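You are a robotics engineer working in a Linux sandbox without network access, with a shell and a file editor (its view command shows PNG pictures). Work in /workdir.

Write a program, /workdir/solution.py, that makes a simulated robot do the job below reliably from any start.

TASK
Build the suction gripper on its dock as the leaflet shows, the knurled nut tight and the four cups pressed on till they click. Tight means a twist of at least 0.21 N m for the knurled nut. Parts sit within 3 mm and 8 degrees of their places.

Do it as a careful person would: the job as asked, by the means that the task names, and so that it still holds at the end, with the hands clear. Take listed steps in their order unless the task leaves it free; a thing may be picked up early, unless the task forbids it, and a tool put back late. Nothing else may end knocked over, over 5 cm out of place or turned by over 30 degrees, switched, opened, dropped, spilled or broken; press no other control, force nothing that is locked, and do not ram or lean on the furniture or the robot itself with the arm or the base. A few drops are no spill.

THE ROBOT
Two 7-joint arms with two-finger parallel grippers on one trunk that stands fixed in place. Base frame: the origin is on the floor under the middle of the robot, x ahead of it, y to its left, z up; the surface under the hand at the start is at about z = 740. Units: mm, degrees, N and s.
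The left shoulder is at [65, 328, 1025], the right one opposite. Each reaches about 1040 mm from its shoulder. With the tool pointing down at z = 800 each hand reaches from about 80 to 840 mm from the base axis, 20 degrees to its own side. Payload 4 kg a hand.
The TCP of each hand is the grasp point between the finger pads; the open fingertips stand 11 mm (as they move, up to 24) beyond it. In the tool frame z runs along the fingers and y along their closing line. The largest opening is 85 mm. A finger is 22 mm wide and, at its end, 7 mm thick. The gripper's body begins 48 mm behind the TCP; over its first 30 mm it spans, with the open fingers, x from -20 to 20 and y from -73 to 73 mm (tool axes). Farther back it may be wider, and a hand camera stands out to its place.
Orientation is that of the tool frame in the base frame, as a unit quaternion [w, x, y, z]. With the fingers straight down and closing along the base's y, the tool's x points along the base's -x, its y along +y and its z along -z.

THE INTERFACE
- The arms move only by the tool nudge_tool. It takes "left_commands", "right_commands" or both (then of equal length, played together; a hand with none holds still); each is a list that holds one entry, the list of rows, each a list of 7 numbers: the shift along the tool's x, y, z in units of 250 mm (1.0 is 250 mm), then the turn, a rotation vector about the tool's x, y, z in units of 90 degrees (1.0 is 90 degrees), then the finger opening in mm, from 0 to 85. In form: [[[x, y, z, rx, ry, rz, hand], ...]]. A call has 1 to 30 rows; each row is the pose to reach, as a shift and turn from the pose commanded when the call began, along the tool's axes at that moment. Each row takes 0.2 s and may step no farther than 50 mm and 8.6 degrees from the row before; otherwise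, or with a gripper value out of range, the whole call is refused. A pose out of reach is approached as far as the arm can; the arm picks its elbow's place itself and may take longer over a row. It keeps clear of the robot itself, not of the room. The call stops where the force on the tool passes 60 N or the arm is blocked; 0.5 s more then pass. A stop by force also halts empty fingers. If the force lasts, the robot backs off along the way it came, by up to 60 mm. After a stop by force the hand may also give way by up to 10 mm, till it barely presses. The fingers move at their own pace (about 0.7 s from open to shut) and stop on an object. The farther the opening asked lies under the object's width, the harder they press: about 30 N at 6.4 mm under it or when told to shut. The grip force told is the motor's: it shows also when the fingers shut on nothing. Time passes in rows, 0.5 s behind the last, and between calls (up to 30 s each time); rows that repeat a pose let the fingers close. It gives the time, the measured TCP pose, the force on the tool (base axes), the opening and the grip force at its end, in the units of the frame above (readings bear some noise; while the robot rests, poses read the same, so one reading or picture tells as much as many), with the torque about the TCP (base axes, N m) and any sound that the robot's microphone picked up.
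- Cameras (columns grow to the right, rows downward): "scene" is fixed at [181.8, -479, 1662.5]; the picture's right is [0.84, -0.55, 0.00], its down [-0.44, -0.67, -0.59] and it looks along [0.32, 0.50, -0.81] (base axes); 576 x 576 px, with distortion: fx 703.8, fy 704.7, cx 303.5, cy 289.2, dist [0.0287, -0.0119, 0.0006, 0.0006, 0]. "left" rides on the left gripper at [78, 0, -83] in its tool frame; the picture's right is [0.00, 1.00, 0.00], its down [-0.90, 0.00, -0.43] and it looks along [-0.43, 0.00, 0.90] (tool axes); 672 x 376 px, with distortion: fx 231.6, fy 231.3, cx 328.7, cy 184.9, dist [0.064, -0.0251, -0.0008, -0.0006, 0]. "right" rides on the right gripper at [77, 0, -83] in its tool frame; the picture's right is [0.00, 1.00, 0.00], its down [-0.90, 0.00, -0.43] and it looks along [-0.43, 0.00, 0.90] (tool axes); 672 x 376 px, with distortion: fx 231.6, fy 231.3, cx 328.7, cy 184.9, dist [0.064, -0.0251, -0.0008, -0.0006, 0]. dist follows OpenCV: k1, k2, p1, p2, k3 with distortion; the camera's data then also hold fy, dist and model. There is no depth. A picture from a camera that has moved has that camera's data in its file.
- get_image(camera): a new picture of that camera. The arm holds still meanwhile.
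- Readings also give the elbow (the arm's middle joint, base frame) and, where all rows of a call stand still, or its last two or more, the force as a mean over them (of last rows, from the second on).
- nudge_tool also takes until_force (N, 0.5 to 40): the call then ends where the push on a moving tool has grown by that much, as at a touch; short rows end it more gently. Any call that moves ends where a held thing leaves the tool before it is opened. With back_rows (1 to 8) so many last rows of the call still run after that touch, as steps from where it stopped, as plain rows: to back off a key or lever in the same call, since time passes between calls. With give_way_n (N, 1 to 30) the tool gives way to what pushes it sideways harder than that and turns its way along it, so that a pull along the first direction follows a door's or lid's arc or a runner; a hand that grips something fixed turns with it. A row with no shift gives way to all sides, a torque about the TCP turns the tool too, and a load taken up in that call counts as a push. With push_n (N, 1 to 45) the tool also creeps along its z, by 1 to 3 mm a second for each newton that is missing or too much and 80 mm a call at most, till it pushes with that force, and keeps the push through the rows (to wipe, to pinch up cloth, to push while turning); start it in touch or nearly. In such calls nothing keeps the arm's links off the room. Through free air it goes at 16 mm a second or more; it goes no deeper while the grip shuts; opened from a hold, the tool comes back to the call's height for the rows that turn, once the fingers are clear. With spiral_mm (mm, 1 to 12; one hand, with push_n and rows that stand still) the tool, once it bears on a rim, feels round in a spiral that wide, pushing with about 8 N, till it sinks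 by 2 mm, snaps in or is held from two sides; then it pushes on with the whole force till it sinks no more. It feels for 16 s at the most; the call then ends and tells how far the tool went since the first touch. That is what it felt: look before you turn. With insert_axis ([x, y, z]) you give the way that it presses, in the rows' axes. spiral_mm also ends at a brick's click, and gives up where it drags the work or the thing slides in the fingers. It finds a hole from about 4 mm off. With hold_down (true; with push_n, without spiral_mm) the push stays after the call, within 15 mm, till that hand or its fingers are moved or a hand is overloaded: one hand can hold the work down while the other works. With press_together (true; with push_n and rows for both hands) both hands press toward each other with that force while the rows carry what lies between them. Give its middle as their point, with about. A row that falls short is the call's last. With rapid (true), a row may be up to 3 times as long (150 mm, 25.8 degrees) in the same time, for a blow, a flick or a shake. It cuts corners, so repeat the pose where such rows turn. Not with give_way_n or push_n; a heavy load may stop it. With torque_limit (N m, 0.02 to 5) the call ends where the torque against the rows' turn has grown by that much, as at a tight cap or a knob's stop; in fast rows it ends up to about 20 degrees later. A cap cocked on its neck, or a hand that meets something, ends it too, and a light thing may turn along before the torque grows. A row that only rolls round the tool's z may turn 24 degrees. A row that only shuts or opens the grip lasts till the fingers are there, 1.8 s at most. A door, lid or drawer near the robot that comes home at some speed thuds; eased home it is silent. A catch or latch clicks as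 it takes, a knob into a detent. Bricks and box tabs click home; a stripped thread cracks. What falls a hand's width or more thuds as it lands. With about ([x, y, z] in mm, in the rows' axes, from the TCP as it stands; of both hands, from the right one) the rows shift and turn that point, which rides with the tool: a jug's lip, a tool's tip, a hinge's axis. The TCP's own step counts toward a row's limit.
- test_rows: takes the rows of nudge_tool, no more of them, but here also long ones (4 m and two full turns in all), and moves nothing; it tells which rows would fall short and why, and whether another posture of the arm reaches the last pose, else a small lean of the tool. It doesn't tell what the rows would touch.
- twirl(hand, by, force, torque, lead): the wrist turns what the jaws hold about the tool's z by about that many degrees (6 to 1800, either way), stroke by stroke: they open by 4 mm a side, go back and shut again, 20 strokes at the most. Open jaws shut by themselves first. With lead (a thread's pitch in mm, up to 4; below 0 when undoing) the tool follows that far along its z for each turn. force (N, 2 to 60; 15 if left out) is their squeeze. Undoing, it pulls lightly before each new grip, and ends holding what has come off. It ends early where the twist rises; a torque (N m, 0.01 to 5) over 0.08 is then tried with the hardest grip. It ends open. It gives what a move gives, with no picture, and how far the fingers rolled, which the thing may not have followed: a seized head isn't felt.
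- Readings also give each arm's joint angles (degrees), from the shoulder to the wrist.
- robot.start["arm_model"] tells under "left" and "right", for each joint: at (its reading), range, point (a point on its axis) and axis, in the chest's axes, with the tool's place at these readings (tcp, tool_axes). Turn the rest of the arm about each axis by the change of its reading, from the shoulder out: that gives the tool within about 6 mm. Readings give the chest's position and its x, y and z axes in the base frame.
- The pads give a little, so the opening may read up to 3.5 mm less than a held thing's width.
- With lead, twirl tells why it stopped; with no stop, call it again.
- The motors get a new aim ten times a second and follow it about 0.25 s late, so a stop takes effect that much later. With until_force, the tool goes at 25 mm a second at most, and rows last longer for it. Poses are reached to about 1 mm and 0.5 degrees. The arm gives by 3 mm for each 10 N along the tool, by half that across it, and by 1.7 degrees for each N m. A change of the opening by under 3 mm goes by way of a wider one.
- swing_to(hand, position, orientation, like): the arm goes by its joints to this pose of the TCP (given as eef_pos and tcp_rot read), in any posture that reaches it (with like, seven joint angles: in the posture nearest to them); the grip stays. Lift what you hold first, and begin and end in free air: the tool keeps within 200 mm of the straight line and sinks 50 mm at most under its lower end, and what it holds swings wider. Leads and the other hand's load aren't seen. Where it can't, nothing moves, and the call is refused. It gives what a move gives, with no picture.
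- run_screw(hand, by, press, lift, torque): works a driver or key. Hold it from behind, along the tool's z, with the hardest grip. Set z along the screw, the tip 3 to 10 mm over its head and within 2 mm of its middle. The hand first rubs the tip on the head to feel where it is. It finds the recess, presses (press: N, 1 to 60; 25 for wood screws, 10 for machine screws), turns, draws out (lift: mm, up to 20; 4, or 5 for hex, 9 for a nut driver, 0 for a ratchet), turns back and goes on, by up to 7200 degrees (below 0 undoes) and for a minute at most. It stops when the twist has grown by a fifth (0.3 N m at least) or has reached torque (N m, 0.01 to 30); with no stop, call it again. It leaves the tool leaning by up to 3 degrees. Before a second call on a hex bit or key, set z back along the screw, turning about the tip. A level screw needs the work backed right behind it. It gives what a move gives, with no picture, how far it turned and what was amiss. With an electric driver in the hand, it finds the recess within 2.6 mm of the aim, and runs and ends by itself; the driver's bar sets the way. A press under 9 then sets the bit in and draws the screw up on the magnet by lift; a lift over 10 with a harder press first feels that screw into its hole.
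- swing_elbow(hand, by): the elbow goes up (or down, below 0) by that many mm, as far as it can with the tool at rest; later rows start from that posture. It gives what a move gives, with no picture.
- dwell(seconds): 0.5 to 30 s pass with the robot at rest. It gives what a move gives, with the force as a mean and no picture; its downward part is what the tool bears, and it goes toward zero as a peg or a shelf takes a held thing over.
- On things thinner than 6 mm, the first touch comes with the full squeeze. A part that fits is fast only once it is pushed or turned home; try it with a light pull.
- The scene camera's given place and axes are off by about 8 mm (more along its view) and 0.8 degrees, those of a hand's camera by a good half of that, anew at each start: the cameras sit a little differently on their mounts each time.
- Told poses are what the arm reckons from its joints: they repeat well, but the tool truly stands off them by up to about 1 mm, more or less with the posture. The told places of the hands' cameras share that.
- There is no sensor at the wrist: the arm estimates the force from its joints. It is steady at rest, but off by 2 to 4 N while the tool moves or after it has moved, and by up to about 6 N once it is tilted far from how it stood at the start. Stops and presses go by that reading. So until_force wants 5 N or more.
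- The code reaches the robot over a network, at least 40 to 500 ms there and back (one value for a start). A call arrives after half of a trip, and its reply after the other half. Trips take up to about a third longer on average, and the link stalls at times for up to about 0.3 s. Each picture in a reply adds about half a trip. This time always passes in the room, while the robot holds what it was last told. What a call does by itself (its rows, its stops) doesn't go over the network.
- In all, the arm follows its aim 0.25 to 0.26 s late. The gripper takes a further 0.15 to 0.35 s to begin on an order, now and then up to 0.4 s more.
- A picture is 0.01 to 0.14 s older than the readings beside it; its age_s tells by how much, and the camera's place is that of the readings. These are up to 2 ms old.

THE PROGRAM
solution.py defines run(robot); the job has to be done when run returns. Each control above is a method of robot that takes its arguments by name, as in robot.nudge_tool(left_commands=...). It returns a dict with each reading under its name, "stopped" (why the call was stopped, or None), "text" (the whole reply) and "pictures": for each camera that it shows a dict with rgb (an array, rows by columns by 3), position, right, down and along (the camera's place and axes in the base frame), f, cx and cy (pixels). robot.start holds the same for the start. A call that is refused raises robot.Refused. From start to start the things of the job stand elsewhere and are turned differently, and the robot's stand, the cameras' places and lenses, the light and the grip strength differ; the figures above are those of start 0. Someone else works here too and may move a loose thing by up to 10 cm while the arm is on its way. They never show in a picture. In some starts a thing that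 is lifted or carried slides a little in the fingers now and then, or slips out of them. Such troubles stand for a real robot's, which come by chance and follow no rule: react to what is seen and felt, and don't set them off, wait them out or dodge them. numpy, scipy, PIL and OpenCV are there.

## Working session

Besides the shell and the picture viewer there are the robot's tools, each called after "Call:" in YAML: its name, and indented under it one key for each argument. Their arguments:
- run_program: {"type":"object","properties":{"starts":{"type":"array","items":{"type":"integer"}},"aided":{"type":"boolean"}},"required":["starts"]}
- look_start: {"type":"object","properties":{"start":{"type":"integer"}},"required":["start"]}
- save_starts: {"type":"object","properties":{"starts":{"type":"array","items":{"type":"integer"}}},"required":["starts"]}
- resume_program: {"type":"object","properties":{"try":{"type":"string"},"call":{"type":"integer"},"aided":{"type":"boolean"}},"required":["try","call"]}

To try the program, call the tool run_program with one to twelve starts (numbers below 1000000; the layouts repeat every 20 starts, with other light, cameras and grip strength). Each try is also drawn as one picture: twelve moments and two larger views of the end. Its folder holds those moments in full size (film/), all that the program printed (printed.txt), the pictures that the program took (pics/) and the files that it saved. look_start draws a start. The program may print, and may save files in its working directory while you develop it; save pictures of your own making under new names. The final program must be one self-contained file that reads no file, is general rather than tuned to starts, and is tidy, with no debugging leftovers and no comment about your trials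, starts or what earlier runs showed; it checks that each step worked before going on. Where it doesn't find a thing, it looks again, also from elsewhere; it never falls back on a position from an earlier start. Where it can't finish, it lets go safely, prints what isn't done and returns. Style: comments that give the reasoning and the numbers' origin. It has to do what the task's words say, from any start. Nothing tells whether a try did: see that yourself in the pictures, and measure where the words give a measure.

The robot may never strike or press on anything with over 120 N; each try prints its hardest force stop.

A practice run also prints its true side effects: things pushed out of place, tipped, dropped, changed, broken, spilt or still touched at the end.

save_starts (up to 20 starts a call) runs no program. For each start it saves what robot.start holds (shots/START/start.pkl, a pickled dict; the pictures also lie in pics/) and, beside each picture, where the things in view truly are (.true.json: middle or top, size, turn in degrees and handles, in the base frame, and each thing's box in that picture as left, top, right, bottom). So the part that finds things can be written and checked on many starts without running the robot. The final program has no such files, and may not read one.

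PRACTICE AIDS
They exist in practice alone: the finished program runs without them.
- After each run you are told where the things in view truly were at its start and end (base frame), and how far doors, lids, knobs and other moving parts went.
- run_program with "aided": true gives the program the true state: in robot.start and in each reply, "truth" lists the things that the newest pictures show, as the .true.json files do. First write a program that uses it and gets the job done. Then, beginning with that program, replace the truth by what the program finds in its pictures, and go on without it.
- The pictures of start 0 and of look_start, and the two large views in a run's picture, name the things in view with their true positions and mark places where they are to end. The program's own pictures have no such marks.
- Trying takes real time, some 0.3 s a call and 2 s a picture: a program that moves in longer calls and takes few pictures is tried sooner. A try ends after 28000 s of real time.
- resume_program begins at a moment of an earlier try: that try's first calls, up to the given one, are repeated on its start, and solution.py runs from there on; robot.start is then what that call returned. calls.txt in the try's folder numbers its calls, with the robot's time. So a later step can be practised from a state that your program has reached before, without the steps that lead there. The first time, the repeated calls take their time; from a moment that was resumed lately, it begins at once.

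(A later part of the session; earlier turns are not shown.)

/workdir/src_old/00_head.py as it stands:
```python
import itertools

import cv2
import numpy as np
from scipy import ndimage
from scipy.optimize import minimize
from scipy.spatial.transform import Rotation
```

```bash
cd /workdir && ls && wc -l src/*.py && cat dev/build.sh dev/dbg.py dev/lg.sh dev/sub.py
```

```text
dev
pics
runs
shots
solution.py
src
src_old
start0
tmp
   11 src/00_head.py
  203 src/10_geometry.py
   29 src/15_hand.py
  199 src/20_view.py
   90 src/25_parts.py
  394 src/30_finding.py
  177 src/40_arm.py
  305 src/50_planning.py
  415 src/60_job.py
 1823 total
#!/bin/bash
# build.sh [extra dev files]: concatenates src/*.py (and extras) into solution.py
cd /workdir; python3 - "$@" <<'P'
import glob,sys
parts=[open(f).read().strip('\n') for f in sorted(glob.glob('src/*.py'))+sys.argv[1:]]
open('solution.py','w').write('\n\n\n'.join(parts)+'\n')
compile(open('solution.py').read(),'solution.py','exec')
P
import pickle,time,sys,traceback,json
np.set_printoptions(precision=2,suppress=True,linewidth=200)
AB={'marker sleeve':'sleeve','bumper ring':'ring','manifold':'manifold','stem retainer':'retainer','bronze filter':'filter','cup stem':'stem','knurled nut':'nut','suction cup':'cup'}
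class D: n=0; t=0; calls=0; truth=None; log=open('log.txt','w'); t0=time.time(); job=None
def log(*a):
    print('%6.1f c%d'%(D.t,D.calls),*a,file=D.log,flush=True)
class Spy:
    def __init__(s,robot): s.robot=robot; s.start=robot.start; s.Refused=robot.Refused
    def __getattr__(s,name):
        f=getattr(s.robot,name)
        def g(**k):
            r=f(**k); D.calls+=1; D.t=r.get('t',D.t)
            if name=='get_image': D.P=r['pictures'][k['camera']]; D.truth=r.get('truth')
            elif name!='test_rows':
                side=k.get('hand') or ('left' if 'left_commands' in k else 'right')
                ex={a:b for a,b in r.items() if not a.startswith(('left','right','chest','stopped')) and a not in('t','text','pictures','truth')}
                if r['stopped'] or ex or 'short' in r['text'] or name not in('nudge_tool','swing_to') or (len(k)>1 and name!='swing_to'):
                    log('     ',name,{a:b for a,b in k.items() if a in('until_force','push_n','spiral_mm','by')},np.array(r[side+'_eef_pos']),'F',np.array(r[side+'_force']),'gap',r[side+'_finger_gap'],'j',np.round(r[side+'_joint angles']).astype(int),ex or '',(r['stopped'] or '').replace('the force on the tool changed by as much as was asked','FELT').split(';')[0][:150],[l[:200] for l in r['text'].split('\n') if 'short' in l or 'spiral' in l or 'twist' in l] or '')
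            return r
        return g
_view=Arm.view
def _view_and_save(self,P):
    v=_view(self,P); D.n+=1; Q=dict(P); Q['rgb']=cv2.imencode('.png',np.asarray(Q['rgb']))[1]; j=D.job
    Q.update(gap=v.gap,hand=(v.hand.p,v.hand.R),camera=(self.camera.p,self.camera.R),tint=self.tint,side=self.side,truth=D.truth,
             things=[(t.kind,t.pose.p,t.pose.R) for t in j.room.things],mounted={tuple(s):j.room.things.index(t) for s,t in j.room.mounted.items()},twist=j.room.twist,
             held=j.held and (j.pick.part.kind,j.held.p,j.held.R,j.pick.hold.contact,j.pick.hold.width))
    v.name='v%03d'%D.n; pickle.dump(Q,open(v.name+'.pkl','wb')); log('   look',v.name,self.side,v.hand.p,'gap',v.gap)
    return v
Arm.view=_view_and_save
def true_of(t):
    c=[u for u in D.truth or [] if AB.get(u['name'])==t.kind]
    u=min(c,key=lambda u:norm(np.array(u['centre'])-t.middle),default=None)
    return '' if u is None or (t.kind=='cup' and len(c)<4 and norm(np.array(u['centre'])-t.middle)>45) else 'TRUE %s tilt %s err %s'%(u['centre'],u['tilt'],(t.middle-u['centre']).round(1))
def desc(t): return '%s %s tilt %.1f yaw %.1f m%.2f'%(t.kind,t.middle.round(1),t.pose.tilt,t.yaw,t.merit)
def wrapm(cls,name,before=None,after=None):
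    f=getattr(cls,name)
    def g(self,*a,**k):
        t0=time.time(); b=before(self,*a,**k) if before else None
        r=f(self,*a,**k)
        if after: after(self,r,b,time.time()-t0,*a,**k)
        return r
    setattr(cls,name,g)
def showplan(self,plan,b,dt,step):
    if not plan: return log('PLAN none',step)
    k=plan.pick; y,l=yaw_and_lean(k.hand); y2,l2=yaw_and_lean(plan.put); e=Thing(k.part.kind,plan.put*k.hold.part)
    log('PLAN %s %s %s t%.0f c%.1f/%.1f y%.0f l%.0f w%.0f tip%.1f -> %s y%.0f l%.0f (%.1fs)'%(k.arm.side[0],k.part.kind,k.part.middle.round(1),k.part.pose.tilt,k.cost,plan.cost,wrap(y),l,k.hold.width,k.hold.part.local(fingertips(k.hold.width)*Z)[2],'port %s +%.1f'%(step.port,e.foot-740-plan.step.seat) if plan.step else '%s t%.0f +%.1f'%(e.middle[:2].round(),e.pose.tilt,e.foot-740),wrap(y2),l2,dt))
wrapm(Planner,'next_move',None,showplan)
wrapm(Planner,'revised',None,lambda self,p,b,dt,old:showplan(self,p,b,dt,old.step))
def upd(self,r,b,dt,view,part=None):
    for t in self.things:
        if t not in b:
            o=min((u for u in b if u.kind==t.kind),key=lambda u:apart(u.middle,t.middle),default=None)
            if o is None or o is part or apart(o.middle,t.middle)>3 or abs(o.pose.tilt-t.pose.tilt)>10: log('    now',desc(t),'moved %.1f'%apart(o.middle,t.middle) if o else 'new',true_of(t))
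    for o in b:
        if o not in self.things and not any(t.kind==o.kind and apart(t.middle,o.middle)<6 for t in self.things): log('    GONE',desc(o),true_of(o))
wrapm(Room,'update',lambda self,*a,**k:list(self.things),upd)
def inhand(self,r,b,dt,view,lifted=True):
    t=Thing(self.pick.part.kind,view.hand*self.held); x,s1,y,s2=self.note; log('    in hand %.1f'%r,x.round(1),'%.2f'%s1,y.round(1),'%.2f'%s2,true_of(t))
wrapm(Job,'see_in_hand',None,inhand)
wrapm(Room,'refit_gripper',lambda self,v,step,f:self.seat(step),lambda self,r,b,dt,v,step,f:log('    seat',r and (r.p.round(1),(r.p-b.p).round(1),'yaw %.1f twist %.1f'%(r.yaw,self.twist)),'s%.2f'%self.support))
wrapm(Room,'height_over_seat',None,lambda self,r,b,dt,v,step:log('    HOME' if r is not None and r<6 else '    NOT HOME',step.kind,np.hstack(self.note),true_of(Thing(step.kind,self.seat(step)))))
wrapm(Job,'lower',None,lambda self,r,b,dt,plan,seated,feel:log('  lower' if r else '  LOWER FAILED',plan.step.kind,'off',self.pick and self.pick.arm.measured().p-seated.p))
wrapm(Room,'confirm',lambda self,v,k,l:self.one(k[0]),lambda self,r,b,dt,v,k,l:log('  confirm',desc(b),'->',desc(self.one(k[0])),'%.0fs'%dt))
wrapm(Arm,'untwist',lambda self:log('UNTWIST',self.read('joint angles')))
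_print=print
def print(*a,**k):
    if 'file' not in k: log('PRINT',*a)
    _print(*a,**k)
wrapm(Job,'search',lambda self,kinds,first=(),groups=None:[k for k in kinds if self.room.missing(k)] and log('SEARCH',[k for k in kinds if self.room.missing(k)]))
def surveyed(self,r,b,dt):
    for a in self.arms: log(a.side,a.camera.p-CAMERA.p,turn_between(CAMERA.R,a.camera.R),a.tint)
    for t in self.room.things: log('  ',desc(t))
    log('survey real %.0f s'%dt)
wrapm(Job,'survey',None,surveyed)
def save_state(self,step):
    r=self.room; pp=lambda P:(P.p,P.R); log('==== STEP',STEPS.index(step),tuple(step),'real %.0f'%(time.time()-D.t0))
    pickle.dump(dict(step=STEPS.index(step),calls=D.calls,t=D.t,inland=r.inland,twist=r.twist,things=[(t.kind,pp(t.pose),t.merit) for t in r.things],mounted={STEPS.index(s):r.things.index(t) for s,t in r.mounted.items()},
        arms=[dict(shoulder=a.shoulder,offset=a.offset,pose=pp(a.pose),gap=a.gap,camera=pp(a.camera),told_camera=pp(a.told_camera),tint=a.tint) for a in self.arms]),open('state%02d.pkl'%STEPS.index(step),'wb'))
wrapm(Job,'do',save_state)
RESUME=None
_init=Job.__init__
def _init2(self,robot):
    D.job=self
    if RESUME:
        st=pickle.load(open('/workdir/start0_state.pkl' if 0 else RESUME,'rb')); s0=pickle.load(open('/workdir/shots/0/start.pkl','rb'))
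        robot.start=dict(robot.start,arm_model=s0['arm_model'],pictures=s0['pictures'])
    _init(self,Spy(robot))
    if RESUME:
        r=self.room; r.inland,r.twist=st['inland'],st['twist']
        for k,p,m in st['things']: r.things.append(Thing(k,Pose(*p))); r.things[-1].merit=m
        r.mounted={STEPS[i]:r.things[j] for i,j in st['mounted'].items()}; D.calls=st['calls']
        for a,d in zip(self.arms,st['arms']):
            for k,v in d.items(): setattr(a,k,Pose(*v) if isinstance(v,tuple) else v)
        self.survey=lambda:None; do=self.do; self.do=lambda step:None if STEPS.index(step)<st['step'] else do(step)
Job.__init__=_init2
_run=run
def run(robot):
    try: _run(robot)
    except Exception: log(traceback.format_exc()); print(traceback.format_exc()[-600:])
    log('END real %.0f cpu %.0f'%(time.time()-D.t0,time.process_time()))
#!/bin/bash
# lg.sh run: the log without the routine lines
grep -v -E 'swing_elbow|   look |nudge_tool \{.until_force.: [0-9.]+\} .*\]   $' /workdir/runs/$1/log.txt | cut -c1-${2:-210} | sed 's/array//g; s/   */ /g'
def sub(f,a,b):
    f='/workdir/'+f; s=open(f).read(); assert s.count(a)==1,(f,s.count(a),a); open(f,'w').write(s.replace(a,b))
def between(f,a,b,new):
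    f='/workdir/'+f; s=open(f).read(); i=s.index(a); j=s.index(b,i) if b else len(s); open(f,'w').write(s[:i]+new+s[j:])
```

```bash
cd /workdir && cat src/60_job.py
```

```text
# ---------------------------------------------------------------- the job

SURVEY = [(380, 500), (680, 400), (680, 130), (380, 170)]  # each arm's camera over its half of the table
HOVER = 70.0  # over a grasp, where the camera has the part and its neighbours in sight
TOUCH = 8.0  # N; the force reading wanders by up to 4 N on the move
NUT_TORQUE = 0.35  # N m; 0.21 is asked for, and the wrist's reading is rough


class Job:
    def __init__(self, robot):
        self.robot, self.room = robot, Room()
        self.arms = [Arm(robot, side) for side in ("left", "right")]
        self.planner = Planner(self.room, self.arms)
        self.pick, self.held = None, None  # the part in hand: how it was taken, and its pose in the hand
        self.plainness = 0.0  # the share of its edges that showed when it was gripped

    # ------------------------------------------------------------ getting about

    def body(self, arm, hand, gap):
        """Points of the hand at this pose, at its present opening and the coming one, and of its load."""
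        if self.pick and self.pick.arm is arm:
            hold = self.pick.hold
            return np.vstack([hand_points(hand, hold.opening, hold.width), (hand * self.held)(self.pick.part.solid.skin)])
        return hand_points(hand, max(gap, arm.opening), min(gap, arm.opening))

    def route(self, arm, goals, gap, terrain):
        """The corners of a way through the goals, as low as leaves 15 mm under the hand and its load."""
        corners = [arm.pose] + goals
        poses = [pose for a, b in zip(corners, corners[1:]) for pose in [a] + arm.steps(a, b, 15)]
        needs = [pose.p[2] + terrain.rise(self.body(arm, pose, gap), 9) + 12 for pose in poses]
        height = max([need for need, pose in zip(needs, poses) if need > pose.p[2]], default=0)
        corners = [arm.pose] + [Pose(at_height(pose.p, max(pose.p[2], height)), pose.R) for pose in corners] + goals[-1:]
        return [b for a, b in zip(corners, corners[1:]) if norm(b.p - a.p) + norm(turn_between(a.R, b.R)) > 0.01]

    def way(self, arm, goal, gap):
        """Where the straight route leaves the arm's reach, the hand comes upright before the shoulder and turns."""
        if apart(arm.pose.p, goal.p) < 6 and norm(turn_between(arm.pose.R, goal.R)) < 4:
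            return [goal]
        terrain = Terrain(self.room.things)
        upright = [Pose((470, arm.sign * 250, CRUISE), pointing(yaw_and_lean(pose)[0])) for pose in (arm.pose, goal)]
        for goals in ([goal], [upright[0], goal], [upright[1], goal], upright + [goal]):
            corners = self.route(arm, goals, gap, terrain)
            if all(arm.reaches(pose, 2) for a, b in zip([arm.pose] + corners, corners) for pose in arm.steps(a, b, 30)):
                break
        return corners

    def go(self, arm, goal, gap=None):
        """Takes the hand to the goal over all that is in the way, with the other hand parked."""
        for other in self.arms:
            if other is not arm and goal is not arm.park and apart(other.pose.p, other.park.p) > 20:
                self.go(other, other.park)
        gap = arm.gap if gap is None else gap
        stopped = arm.move(*self.way(arm, goal, gap), rest=2, gap=gap)
        if stopped == FELL_SHORT or arm.twisted:
            arm.untwist()
            stopped = arm.move(*self.way(arm, goal, gap), rest=2, gap=gap)
        if stopped == FELL_SHORT:
            arm.barred.append(goal)
        if stopped:
            raise Hitch(f"the {arm.side} arm stopped on its way: {stopped}")
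        if goal.p[2] > TABLE + 80:
            arm.raise_elbow()

    def clear_pose(self, arm, hand, gap):
        """The pose, raised if need be till the hand is well clear of everything."""
        return hand.shifted(max(Terrain(self.room.things).rise(self.body(arm, hand, gap), 9) + 12, 0) * Z)

    # ------------------------------------------------------------ taking stock

    def survey(self):
        """Looks the table over, finds how each camera truly sits, and finds the things."""
        room, views = self.room, {}
        for arm in self.arms:
            arm.swing(arm.park)
        for arm in self.arms:
            views[arm] = arm.sweep([overhead((x, arm.sign * y), 380) for x, y in SURVEY])
            arm.swing(arm.park)
            arm.tint, arm.camera = table_tint(views[arm]), camera_from_pads(views[arm], arm.camera)
            for view in views[arm]:
                view.adjust(arm.camera, arm.tint)
        everything = sum(views.values(), [])
        room.map_table(everything)
        for kinds, least_area in FIXTURES:
            room.discover_missing(everything, [(kinds, least_area)])
            if kinds[0] == "dock":
                self.search(kinds[:1], groups=FIXTURES[2:])
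            if kinds[0] != "leaflet" and room.one(kinds[0]):
                arm, view = self.view_of(room.one(kinds[0]).middle, 380)
                views[arm].append(view)
                everything.append(view)
                room.confirm(everything, kinds, least_area)
        if not room.one("dock"):
            raise Trouble("the dock is nowhere to be seen")
        for arm in self.arms:
            arm.camera = camera_from_things(views[arm], arm.camera, room)
            for view in views[arm]:
                view.adjust(arm.camera, arm.tint)
        for thing in room.things:
            room.replace(thing, best_of([room.refine(everything, thing, room.others(thing))]) or thing)
        room.discover_missing(everything)
        for part in room.loose():
            if part.merit < 0.9 and part in room.things:
                self.look_over(part.middle, part)
        self.search(ZONES)

    def view_of(self, point, height):
        """The arm that gets there best, and its picture of a place from this height."""
        options = []
        for arm, yaw, (lean, back) in itertools.product(
                self.arms, (0, -30, 30, -60, 60), ((25.4, 0.25), (25.4, 0.05), (25.4, 0.5), (25.4, 0.7), (0, -0.2))):
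            # The camera stands back by a share of its height, so that the fingers hide nothing near the place.
            hand = overhead(at_height(point, 0) - back * height * towards(yaw), height, yaw, lean)
            if arm.reaches(hand):
                options.append((apart(arm.pose.p, hand.p) / 600 + abs(yaw) / 100 + abs(back - 0.25) * 3
                                + max(12 - arm.joints(hand)[1], 0) / 8, arm, hand))
        if not options:
            raise Hitch("a place to be looked at is out of reach")
        _, arm, hand = min(options, key=lambda option: option[0])
        self.go(arm, self.clear_pose(arm, hand, 85), 85)
        return arm, arm.look()

    def look_over(self, point, part=None):
        self.room.update(self.view_of(point, 300)[1], part)

    def search(self, kinds, first=(), groups=None):
        """Looks from place after place till all things of these kinds are accounted for."""
        places = [(x, y * way) for x, way in ((540, 1), (330, -1), (750, 1)) for y in range(-480, 721, 240)]
        for point in [*first, *places]:
            if not any(self.room.missing(kind) for kind in kinds):
                break
            with contextlib.suppress(Hitch):
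                if groups:
                    self.room.discover_missing([self.view_of(point, 380)[1]], groups)
                else:
                    self.look_over(point)

    # ------------------------------------------------------------ taking a part and putting it down

    def sight(self, pick):
        """Looks at a part from over the place where it is to be gripped."""
        arm, hand = pick.arm, pick.hand.shifted(HOVER * Z)
        wide = Terrain(self.room.things).rise(hand_points(hand, 85, pick.hold.opening), 9) < -10
        self.go(arm, hand, 85 if wide else pick.hold.opening)
        self.room.update(arm.look(), pick.part)
        if self.room.missing(pick.part.kind):
            self.look_over(pick.part.middle)

    def take(self, pick):
        """Comes straight down round the part and grips it."""
        arm, hold = pick.arm, pick.hold
        self.go(arm, pick.hand.shifted(HOVER * Z), hold.opening)
        if abs(arm.opening - hold.opening) > 2:
            arm.grip(hold.opening)
        stopped = arm.move(pick.hand, pace=5, rest=1, until_force=TOUCH + 2)
        if not stopped and abs(arm.grip(0) - hold.width) < 3.5:
            view = arm.look()
            # The pads bring the part to the middle between them; otherwise it is where it stood.
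            self.pick, self.held = pick, hold.part.shifted((view.hand.inverse() * pick.hand).p * [1, 0, 1])
            if self.see_in_hand(view, lifted=False) < 4:
                self.room.replace(pick.part, None)
                return
        self.let_go(arm, hold.opening)
        raise Hitch(f"the {pick.part.kind} is not in the fingers as planned")

    def let_go(self, arm, opening):
        """Opens the fingers and draws the hand straight up."""
        self.pick = self.held = None
        if arm.gap != opening:
            arm.grip(opening)
        arm.move(arm.pose.shifted(HOVER * Z), pace=25, rest=2)

    def check_held(self, plan):
        """If the part is no longer between the fingers, it is looked for."""
        pick, arm = self.pick, self.pick.arm
        if (arm.grip(0) if arm.reply["stopped"] else arm.opening) < pick.hold.width - 8:
            self.pick, self.held, fell_at = None, None, arm.pose.p
            if plan.step and apart(fell_at, plan.put.p) < 60:
                self.go(arm, self.clear_pose(arm, plan.put.shifted(HOVER * Z), pick.hold.opening), pick.hold.opening)
                self.inspect(arm, plan.step, slipped=True)
            self.search((pick.part.kind,), [fell_at])
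            raise Hitch(f"the {pick.part.kind} slipped out of the fingers")

    def carry(self, plan, goal):
        """Takes the part in hand to the goal and returns a picture of it there."""
        arm = self.pick.arm
        far = apart(arm.pose.p, goal.p)
        try:
            # It stays low for most of the way, so that it does not fall far if it slips.
            if far > 230 and goal.p[2] > arm.pose.p[2] + 90:
                near = arm.between(arm.pose, goal)(1 - 160 / far)
                near = self.clear_pose(arm, Pose(at_height(near.p, arm.pose.p[2] + 45), near.R), 0)
                if arm.reaches(near):
                    self.go(arm, near)
            self.go(arm, goal)
        finally:
            self.check_held(plan)
        return arm.look()

    def see_in_hand(self, view, lifted=True):
        """Finds how the part sits in the fingers.

        Returns how far its ends are from where the plan has them, or infinity if it can't be made out.
        """
        hold, solid, before = self.pick.hold, self.pick.part.solid, self.held
        down = -view.hand.R[2]
        across = np.cross(Y, down)

        def held(x):
            return (Pose(hold.contact + x[0] * across + x[1] * Y + x[2] * down, turn_by((0, x[3], x[4])))
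                    * before.shifted(-hold.contact))

        targets = [(view, solid, lambda x: view.hand * held(x), view.cover([]))]
        spread = np.array([0.7, 0.4, 0.5, 1.2, 1e-3 if self.pick.part.kind in ROUND else 1])
        x, support = fit_edges(targets, spread)
        self.note = [x, support]
        # One picture can't tell across from down, so only what can have happened is tried: on the table the
        # part may stand off to a side; in the air it may sink and tip, and tip far if it was knocked.
        searches = [grid(np.arange(-15, 15.1, 0.75), [0], [0], [0], [0])]
        if lifted:
            searches = [grid([0], [0], np.arange(-6, 14), tip + np.arange(-15, 16, 3), [0])
                        for tip in ([0] if support > 0.8 * self.plainness else range(-90, 91, 30))]
        fits = [fit_edges(targets, spread * 1.5, (3, 2, 2, 1.5, 1), start=likeliest(targets, starts, starts.mean(0) * [0, 0, 0, 1, 0]))
                for starts in searches]
        slid, better = max(fits, key=lambda fit: fit[1])
        self.note += [slid, better]
        if better > 1.25 * support + 0.05:
            x, support = slid, better
        if not lifted:
            self.plainness = support
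        if support < 0.45 * self.plainness:
            return np.inf
        self.held = held(x)
        ends = np.array([0 * Z, solid.height * Z])
        return float(np.linalg.norm(self.held(ends) - hold.part(ends), axis=1).max())

    def accept_hold(self):
        """Plans on with the part as it sits in the fingers now."""
        self.pick = self.pick._replace(hold=self.pick.hold._replace(part=self.held))

    def set_down(self, plan=None):
        """Puts the part in hand on the table, where the plan has it or else on the nearest free spot."""
        arm, kind, solid = self.pick.arm, self.pick.part.kind, self.pick.part.solid
        for _ in range(3):
            if not plan:
                self.accept_hold()
                plan = self.planner.putting_away(self.pick)
            if not plan:
                raise Trouble(f"there is no place to set the {kind} down")
            put = plan.put
            if not 4 < self.see_in_hand(self.carry(plan, put.shifted(35 * Z))) < np.inf:
                break
            plan = None
        rise = max(TABLE + 0.3 - Thing(kind, put * self.held).foot,
                   Terrain(self.room.things).rise(hand_points(put, self.pick.hold.opening, self.pick.hold.width), 2) - 1)
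        arm.move(put.shifted(rise * Z), pace=4, rest=1, until_force=TOUCH)
        there = Thing(kind, arm.measured() * self.held)
        tilt = min(LOOKS[kind].tilts, key=lambda tilt: abs(tilt - there.pose.tilt))
        there = self.room.replace(None, Thing(kind, resting(solid, there.middle, tipped(there.yaw, tilt), TABLE)))
        self.let_go(arm, self.pick.hold.opening)
        self.room.update(arm.look(), there)
        self.search((kind,), [there.middle])

    # ------------------------------------------------------------ putting a part on the dock

    def aim(self, plan):
        """Brings the part over its seat and sees both in one picture.

        Returns the plan, made anew if the part has slid, and the hand's pose that has the part on its seat.
        """
        step = plan.step
        for _ in range(4):
            view = self.carry(plan, plan.put.shifted((TABLE + step.entry + 12 - (plan.put * self.held).p[2]) * Z))
            slid = self.see_in_hand(view)
            if slid < 3.5:
                seat = self.room.refit_gripper(view, step, [Thing(step.kind, view.hand * self.held)])
                seat, R = seat or self.room.seat(step), view.hand.R
                if step.kind not in ROUND:
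                    R = turn(Z, wrap(seat.yaw - (view.hand * self.held).yaw, 90)) @ R
                return plan, Pose(seat.p - R @ self.held.p, R)
            self.accept_hold()
            lean = upright_lean(self.held)
            plan = slid < np.inf and abs(lean) < (3 if step.kind == "nut" else 35) and self.planner.seating(
                self.pick._replace(hand=view.hand), lean, step, Terrain(self.room.things))
            if not plan:
                break
        raise Hitch(f"the {step.kind} has slid in the fingers")

    def lower(self, plan, seated, feel):
        """Lowers the part as far as it is to be held, feeling round for its hole if asked to.

        Returns whether it got there. A cup that stays on the barb's ridge, 7 mm up, is pressed home later.
        """
        arm, step = self.pick.arm, plan.step
        short = max((plan.put * self.pick.hold.part).p[2] - TABLE - step.seat, SLIDES["nut"] * (step.kind == "nut"))
        beyond = 0 if step.kind in SLIDES else 3 if step.kind == "cup" else 1.5

        def down_to(leeway):
            off = arm.measured().p - seated.p - short * Z
            return norm(off[:2]) < 5 and -8 < off[2] < leeway

        arm.heard.clear()
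        arm.move(seated.shifted((step.entry - step.seat + 4) * Z), pace=5, rest=1)
        for force in (TOUCH, TOUCH + 6):
            arm.move(seated.shifted((short - beyond) * Z), pace=2.5, until_force=force)
            self.check_held(plan)
            if "snap" in arm.heard if step.kind == "cup" else down_to(3):
                return True
        leeway = {"nut": 4, "cup": 8.5}.get(step.kind, 3)
        if feel and not down_to(leeway):
            arm.move(rest=2, push_n=12, spiral_mm=4, insert_axis=(-arm.pose.R[2]).tolist())
            self.check_held(plan)
        return down_to(leeway)

    def tighten(self):
        """Runs the nut down its thread of 1.5 mm pitch till the wrist feels the torque."""
        arm = self.pick.arm
        for _ in range(6):
            arm.reply = self.robot.twirl(hand=arm.side, by=1080, force=15, torque=NUT_TORQUE, lead=1.5)
            arm.pose, arm.gap = arm.measured(), arm.opening
            if "rose to the torque" in arm.reply["text"]:
                return True
        return False

    def press_cup(self, arm, step):
        """Presses on the cup's top with the fingertips nearly shut. Returns whether it is down."""
        top, R = self.room.seat(step)(SHAPES["cup"].height * Z), arm.pose.R
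        down = Pose(top - fingertips(8) * R[:, 2], R)
        self.go(arm, down.shifted(25 * Z), 8)
        arm.move(down.shifted(-6 * Z), pace=2.5, until_force=20)
        pressed = "snap" in arm.heard or arm.measured().p[2] < down.p[2] + 2
        self.let_go(arm, 50)
        return pressed

    def inspect(self, arm, step, slipped=False):
        """Looks whether the step's part is home. One that is lodged over its seat counts as loose again."""
        room = self.room
        height = room.height_over_seat(arm.look(), step)
        if height is None:
            self.search((step.kind,), [room.seat(step).p])
            # A part that went in as it should and is nowhere else to be found is there after all.
            if slipped or not room.missing(step.kind):
                return
        elif step.kind == "cup":
            if "snap" not in arm.heard and not self.press_cup(arm, step):
                raise Trouble("a cup does not click")
        elif height > 6 or (slipped and step.kind == "nut"):
            room.things.append(Thing(step.kind, room.seat(step).shifted(height * Z)))
            return
        room.mount(step)

    def insert(self, plan):
        """Puts the part in hand on the dock, lets go, and makes sure that it is home."""
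        arm, step, opening = self.pick.arm, plan.step, self.pick.hold.opening
        for attempt in range(3):
            plan, seated = self.aim(plan)
            if self.lower(plan, seated, feel=attempt > 0):
                break
        else:
            raise Hitch(f"the {step.kind} does not go on")
        if step.kind == "nut" and not self.tighten():
            raise Trouble("the nut does not get tight")
        self.let_go(arm, opening)
        self.inspect(arm, step)
        if step not in self.room.mounted:
            raise Hitch(f"the {step.kind} is not on its seat")

    # ------------------------------------------------------------ step by step

    def next_plan(self, step):
        """The next move towards the step, planned from a close look at the part that is to be taken."""
        plan = None
        for _ in range(12):
            if not any(part.kind == step.kind for part in self.room.loose()):
                self.search((step.kind,))
            plan = plan or self.planner.next_move(step)
            if not plan:
                raise Trouble(f"no {step.kind} is to be seen where a hand can get at it")
            pick = plan.pick
            self.sight(pick)
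            plan = self.planner.revised(plan)
            if plan and plan.pick.arm is pick.arm and apart(plan.pick.hand.p, pick.arm.pose.p) < 30 \
                    and norm(turn_between(plan.pick.hand.R, pick.hand.R)) < 50:
                return plan
        raise Hitch(f"the pictures of the {pick.part.kind} do not agree")

    def do(self, step):
        for _ in range(25):
            try:
                if self.pick:
                    self.set_down()
                plan = self.next_plan(step)
                self.take(plan.pick)
                (self.insert if plan.step else self.set_down)(plan)
            except Hitch as hitch:
                print(f"Trying again: {hitch}.")
            if step in self.room.mounted:
                return
        raise Trouble(f"the {step.kind} could not be brought to its place")

    def finish(self):
        if self.pick:
            self.set_down()
        for arm in self.arms:
            self.go(arm, arm.park, 85)


def run(robot):
    job = Job(robot)
    try:
        job.survey()
        for step in STEPS:
            job.do(step)
    except (Hitch, Trouble, robot.Refused) as trouble:
        print("Stopped:", trouble)
    job.finish()
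```

```bash
cd /workdir && cat src/00_head.py src/10_geometry.py src/15_hand.py src/25_parts.py
```

```text
import contextlib
import copy
import itertools
from collections import Counter, namedtuple
from functools import cache, cached_property

import cv2
import numpy as np
from scipy import ndimage
from scipy.spatial.transform import Rotation

# ---------------------------------------------------------------- geometry

X, Y, Z = np.eye(3)


def turn_by(vector):
    """The rotation by a vector in degrees."""
    return cv2.Rodrigues(np.radians(np.asarray(vector, float)))[0]


def turn(axis, degrees):
    return turn_by(degrees * axis)


def turn_between(a, b):
    """Rotation vector in degrees, in a's axes, that takes the axes a to the axes b."""
    return np.degrees(cv2.Rodrigues(a.T @ b)[0].ravel())


def norm(v):
    return float(np.linalg.norm(v))


def unit(v):
    v = np.asarray(v, float)
    return v / np.maximum(np.linalg.norm(v, axis=-1, keepdims=True), 1e-9)


def heading(v):
    return float(np.degrees(np.arctan2(v[1], v[0])))


def towards(degrees):
    return np.array([np.cos(np.radians(degrees)), np.sin(np.radians(degrees)), 0.0])


def wrap(degrees, period=360.0):
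    return (degrees + period / 2) % period - period / 2


def apart(a, b):
    """Distance in the table's plane."""
    return norm(np.subtract(a[:2], b[:2]))


def at_height(p, z):
    return np.array([p[0], p[1], z], float)


class Pose:
    """Place p and axes R (columns) of a frame."""

    def __init__(self, p, R=np.eye(3)):
        self.p, self.R = np.array(p, float), np.array(R, float)

    def __call__(self, points):
        return np.asarray(points, float) @ self.R.T + self.p

    def __mul__(self, other):
        return Pose(self(other.p), self.R @ other.R)

    def local(self, points):
        return (np.asarray(points, float) - self.p) @ self.R

    def inverse(self):
        return Pose(-self.p @ self.R, self.R.T)

    def shifted(self, by):
        return Pose(self.p + by, self.R)

    @property
    def axis(self):
        return self.R[:, 2]

    @property
    def yaw(self):
        return heading(self.R[:, 0])

    @property
    def tilt(self):
        return float(np.degrees(np.arccos(np.clip(self.R[2, 2], -1, 1))))


def segment_points(a, b, step):
    a, b = np.asarray(a, float), np.asarray(b, float)
    n = max(1, int(norm(b - a) / step))
    return a + np.outer((np.arange(n) + 0.5) / n, b - a), np.tile(unit(b - a), (n, 1))


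class Lathe:
    """A turned body about a line along z; outer and bore are lists of (z, radius)."""

    def __init__(self, outer, bore=(), at=(0, 0), hollow=False):
        self.outer, self.bore = np.array(outer, float), np.array(bore, float).reshape(-1, 2)
        self.at, self.hollow = at_height(at, 0), hollow

    def inside(self, points, grow=0.0):
        r = np.hypot(points[..., 0] - self.at[0], points[..., 1] - self.at[1])
        z = points[..., 2]
        found = (z > self.outer[0, 0] - grow) & (z < self.outer[-1, 0] + grow)
        found &= r < np.interp(z, *self.outer.T) + grow
        if len(self.bore):
            found &= r > np.interp(z, *self.bore.T, left=-99) - grow
        return found

    def rings(self, profile, step):
        for z, r in profile:
            a = np.linspace(0, 2 * np.pi, max(12, int(2 * np.pi * r / step)), endpoint=False)
            yield (self.at + np.c_[r * np.cos(a), r * np.sin(a), np.full_like(a, z)],
                   np.c_[-np.sin(a), np.cos(a), np.zeros_like(a)])

    def edges(self, eye, step):
        """Points and tangents of the rims, and of the lines where the walls turn from the eye."""
        yield from self.rings(np.vstack([self.outer, self.bore]), step)
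        eye = eye - self.at
        for (z0, r0), (z1, r1) in zip(self.outer, self.outer[1:]):
            if z1 - z0 > 1.5:
                c = (r0 + (r1 - r0) / (z1 - z0) * (eye[2] - z0)) / max(norm(eye[:2]), 1e-6)
                if abs(c) < 1:
                    for side in (-1, 1):
                        out = towards(heading(eye) + side * np.degrees(np.arccos(c)))
                        yield segment_points(self.at + r0 * out + z0 * Z, self.at + r1 * out + z1 * Z, step)

    def hulls(self):
        """Corner points of convex pieces that make up the body (its bore left out)."""
        rings = [p for p, _ in self.rings(self.outer, self.outer[:, 1].max() / 4)]
        return [np.vstack(pair) for pair in zip(rings, rings[1:])]

    def skin(self, step):
        """Points all over the outside."""
        ends = np.interp(self.outer[[0, -1], 0], *self.bore.T, left=0) if len(self.bore) else (0, 0)
        profile = np.vstack([(self.outer[0, 0], ends[0]), self.outer, (self.outer[-1, 0], ends[1])])
        dense = [np.linspace(a, b, 1 + int(norm(b - a) / step), endpoint=False)
                 for a, b in zip(profile, profile[1:])]
        return np.vstack([points for points, _ in self.rings(np.vstack(dense), step)])


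class Block:
    """A box between two corners."""

    def __init__(self, low, high, hollow=False):
        self.low, self.high, self.hollow = np.array(low, float), np.array(high, float), hollow
        self.corners = np.array(list(itertools.product(*zip(low, high))), float)

    def inside(self, points, grow=0.0):
        return np.all((points > self.low - grow) & (points < self.high + grow), axis=-1)

    def edges(self, eye, step):
        for a, b in itertools.combinations(self.corners, 2):
            if np.count_nonzero(a != b) == 1:
                yield segment_points(a, b, step)

    def hulls(self):
        return [self.corners]

    def skin(self, step):
        lines = [np.linspace(a, b, 2 + int((b - a) / step)) for a, b in zip(self.low, self.high)]
        points = np.stack(np.meshgrid(*lines), -1).reshape(-1, 3)
        return points[np.any((points == self.low) | (points == self.high), 1)]


class Solid:
    """A shape made of turned bodies and boxes, in its own frame. Hollow pieces are cut out of it."""

    def __init__(self, *pieces):
        self.pieces = pieces
        filled = [piece for piece in pieces if not piece.hollow]
        self.hulls = [hull for piece in filled for hull in piece.hulls()]
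        self.points = np.vstack(self.hulls)
        low, high = self.points.min(0), self.points.max(0)
        self.middle, self.height, self.span = (low + high) / 2, high[2], norm(high - low)
        self.skin = np.vstack([piece.skin(np.clip(self.span / 45, 3.5, 12)) for piece in filled])

    def inside(self, points, grow=0.0):
        found = np.zeros(points.shape[:-1], bool)
        for piece in self.pieces:
            if piece.hollow:
                found &= ~piece.inside(points, -grow)
            else:
                found |= piece.inside(points, grow)
        return found

    def hides(self, points, eye):
        """Which of the points the solid hides from the eye (all in the solid's frame)."""
        way = unit(eye - points)
        first = np.maximum(np.sum((self.middle - points) * way, 1) - self.span / 2, 0)
        steps = np.r_[0.5, 1.0, np.arange(1.6, self.span, max(1.5, self.span / 60))]
        along = first[:, None] + steps
        return self.inside(points[:, None] + along[..., None] * way[:, None], -0.12).any(1)

    def visible_edges(self, eye, step):
        points, tangents = map(np.vstack, zip(*(e for piece in self.pieces for e in piece.edges(eye, step))))
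        # A true edge has material on well under half of the ways round it.
        a = unit(np.cross(tangents, [0.31, 0.23, 0.92]))
        b = np.cross(tangents, a)
        angles = np.linspace(0, 2 * np.pi, 16, endpoint=False)[:, None, None]
        filled = self.inside(points + 0.3 * (np.cos(angles) * a + np.sin(angles) * b)).mean(0)
        keep = (filled > 0.05) & (filled < 0.9) & ~self.hides(points, eye)
        flat = np.abs(filled - 0.5) < 0.04
        if len(self.pieces) > 1:
            # Where two pieces lie flush there is no edge to see.
            keep &= ~(flat & (np.abs(tangents[:, 2]) < 0.01))
        return points[keep], tangents[keep]
# ---------------------------------------------------------------- the hand's shape

CAMERA = Pose((77, 0, -82.2), np.array([[0, -0.903, -0.4295], [1, 0, 0], [0, -0.4295, 0.903]]))


def fingertips(gap):
    """How far the tips stand beyond the TCP: 11 mm when open; they swing on 57.5 mm links."""
    return float(11 + np.sqrt(57.5 ** 2 - (min(gap, 85) / 2 - 5.5) ** 2) - 44)


def finger_boxes(gap):
    """The two fingers from the tips back to the knuckles, as boxes in the tool's frame."""
    half, tip = gap / 2, fingertips(gap)
    boxes = []
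    for wide, thick, back, front in ((11, 7.5, 38, 0), (9, 14, 38, 6), (19, 17, 62, 37), (15, 34, 80, 40)):
        boxes.append(((-wide, half, tip - back), (wide, half + thick, tip - front)))
        boxes.append(((-wide, -half - thick, tip - back), (wide, -half, tip - front)))
    return boxes


def hand_boxes(gap):
    """The whole hand: fingers, links, body, wrist, the box on its back and the two cameras."""
    near, far = max(56, gap / 2 + 20), max(68, gap / 2 + 32)
    return np.array(finger_boxes(gap) + [
        ((-15, gap / 2, -50), (15, near, -32)), ((-15, -near, -50), (15, -gap / 2, -32)),
        ((-20, -far, -104), (20, far, -48)), ((-38, -40, -190), (38, 40, -104)),
        ((-46, -46, -350), (46, 46, -190)), ((-57, -21, -122), (-29, 21, -84)),
        ((63, -25, -118), (92, 25, -84)), ((38, -25, -128), (101, 25, -98)),
        ((38, -46, -178), (85, 46, -135))], float)
# ---------------------------------------------------------------- the things, measured in close pictures

TABLE = 740.0
PORTS = [52.0 * towards(a) for a in (0, 90, 180, 270)]


def cross_arms(half_width, inner, outer, height):
    return [Block((inner, -half_width, 0), (outer, half_width, height)),
            Block((-outer, -half_width, 0), (-inner, half_width, height)),
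            Block((-half_width, inner, 0), (half_width, outer, height)),
            Block((-half_width, -outer, 0), (half_width, -inner, height))]


SHAPES = {
    "dock": Solid(Block((-55, -55, 0), (55, 55, 10)), Lathe([(10, 38), (22, 38)]),
                  Lathe([(22, 16), (86, 16), (88, 14)]), Block((-9.2, -9.2, 88), (9.2, 9.2, 100)),
                  Lathe([(100, 4.7), (162, 4.7)])),
    "board": Solid(Block((-135.5, -88, 0), (135.5, 88, 14)),
                   *[Lathe([(14, 2.5), (22, 2.5)], at=(x, 60.5)) for x in (-99, -33, 33, 99)],
                   *[Lathe([(2, 8.6), (14, 8.6)], at=(x, -4), hollow=True) for x in (-99, -33, 33, 99)]),
    "leaflet": Solid(Block((0, -215, 0), (2, 215, 305))),
    "sleeve": Solid(Lathe([(0, 25), (46, 25)], [(0, 16.6), (46, 16.6)])),
    "ring": Solid(Lathe([(0, 27), (18.7, 27)], [(0, 16.7), (17.5, 16.7), (18.7, 18)])),
    "manifold": Solid(Lathe([(0, 21), (32, 21)]), *cross_arms(10.5, 15, 41, 31.4),
                      *[Lathe([(0, 15.2), (32, 15.2)], [(5, 8.7), (30, 8.7), (32, 10.6)], at) for at in PORTS],
                      Block((-9.7, -9.7, -1), (9.7, 9.7, 32), hollow=True)),
    "filter": Solid(Lathe([(0, 7), (1, 7.95), (17, 7.95), (18, 7)])),
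    "stem": Solid(Lathe([(0, 6.4), (1.5, 7.9), (8, 7.9), (8, 11.6), (16, 11.6), (16, 6.9), (38, 6.9), (38, 4.5),
                         (48, 4.5), (50, 3.2)], [(0, 2.5), (50, 2.5)])),
    "retainer": Solid(Lathe([(0, 14.1), (17.5, 14.1)], [(0, 5.7), (17.5, 5.7)]), *cross_arms(7.9, 10, 42, 5),
                      *[Lathe([(0, 14.5), (5, 14.5)], [(0, 8.3), (5, 8.3)], at) for at in PORTS]),
    "nut": Solid(Lathe([(0, 15.5), (14.6, 15.5)], [(0, 5.3), (14.6, 5.3)])),
    "cup": Solid(Lathe([(0, 10.6), (14, 10.6), (17, 18), (21, 12.5), (24.8, 18.2), (29, 12.5), (35.5, 20.5)],
                       [(0, 4.2), (30.5, 4.2), (35.5, 20)])),
}

# Colour, how many there are, and the tilts at which one can rest: those of its outline's straight sides.
Look = namedtuple("Look", "colour count tilts")
LOOKS = {
    "board": Look("grey", 1, (0,)), "dock": Look("grey", 1, (0,)), "leaflet": Look("grey", 1, (34,)),
    "sleeve": Look("grey", 1, (0, 90)), "ring": Look("orange", 1, (0, 90)), "manifold": Look("grey", 1, (0,)),
    "filter": Look("bronze", 4, (0, 90)), "stem": Look("grey", 4, (0, 102.5)), "retainer": Look("red", 1, (0,)),
    "nut": Look("grey", 1, (0, 90)), "cup": Look("blue", 4, (0, 66.5, 82.3, 180)),
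}
ROUND = ("sleeve", "ring", "filter", "stem", "nut", "cup")
SHINY = ("stem", "nut")
EITHER_WAY_UP = ("sleeve", "ring", "filter", "nut")

# The leaflet's steps in their order: the part, its port (None: the dock's middle), the height of its foot
# over the table once it is home, and the height of what it has to find (the rod's tip, a port, a barb).
Step = namedtuple("Step", "kind port seat entry")
STEPS = [Step("sleeve", None, 22, 162), Step("ring", None, 68, 162), Step("manifold", None, 88, 162),
         *[Step("filter", port, 92, 120) for port in range(4)],
         *[Step("stem", port, 111.5, 120) for port in range(4)],
         Step("retainer", None, 128, 162), Step("nut", None, 145.7, 162),
         *[Step("cup", port, 150, 162) for port in range(4)]]


def seat_of(step, dock, twist):
    """Where a step's part belongs; twist is the manifold's turn on the dock's square, in degrees."""
    return dock * Pose(0 * Z, turn(Z, twist)) * Pose(at_height(0 * Z if step.port is None else PORTS[step.port],
                                                               step.seat))


class Thing:
    """A thing at a pose. Its own frame has the origin in the middle of its foot and z up when it stands."""

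    def __init__(self, kind, pose):
        self.kind, self.pose, self.solid, self.colour = kind, pose, SHAPES[kind], LOOKS[kind].colour
        self.middle = pose(self.solid.middle)
        self.hulls = [pose(hull) for hull in self.solid.hulls]
        self.points = np.vstack(self.hulls)
        self.foot, self.top = self.points[:, 2].min(), self.points[:, 2].max()
        self.stands = pose.tilt < 20
        self.lies = 20 <= pose.tilt < 160
        self.yaw = heading(pose.axis) if self.lies else pose.yaw
        self.filled, self.merit = None, 0.0  # how well the pictures bore it out: see Room.refine

    @cached_property
    def skin(self):
        return self.pose(self.solid.skin)


def resting(solid, middle, R, level):
    """The pose with these axes in which the solid rests on the level with its middle over the point."""
    return Pose(at_height(middle[:2] - (R @ solid.middle)[:2], level - (solid.points @ R[2]).min()), R)


def tipped(yaw, tilt):
    return turn(Z, yaw) @ turn(Y, tilt)
```

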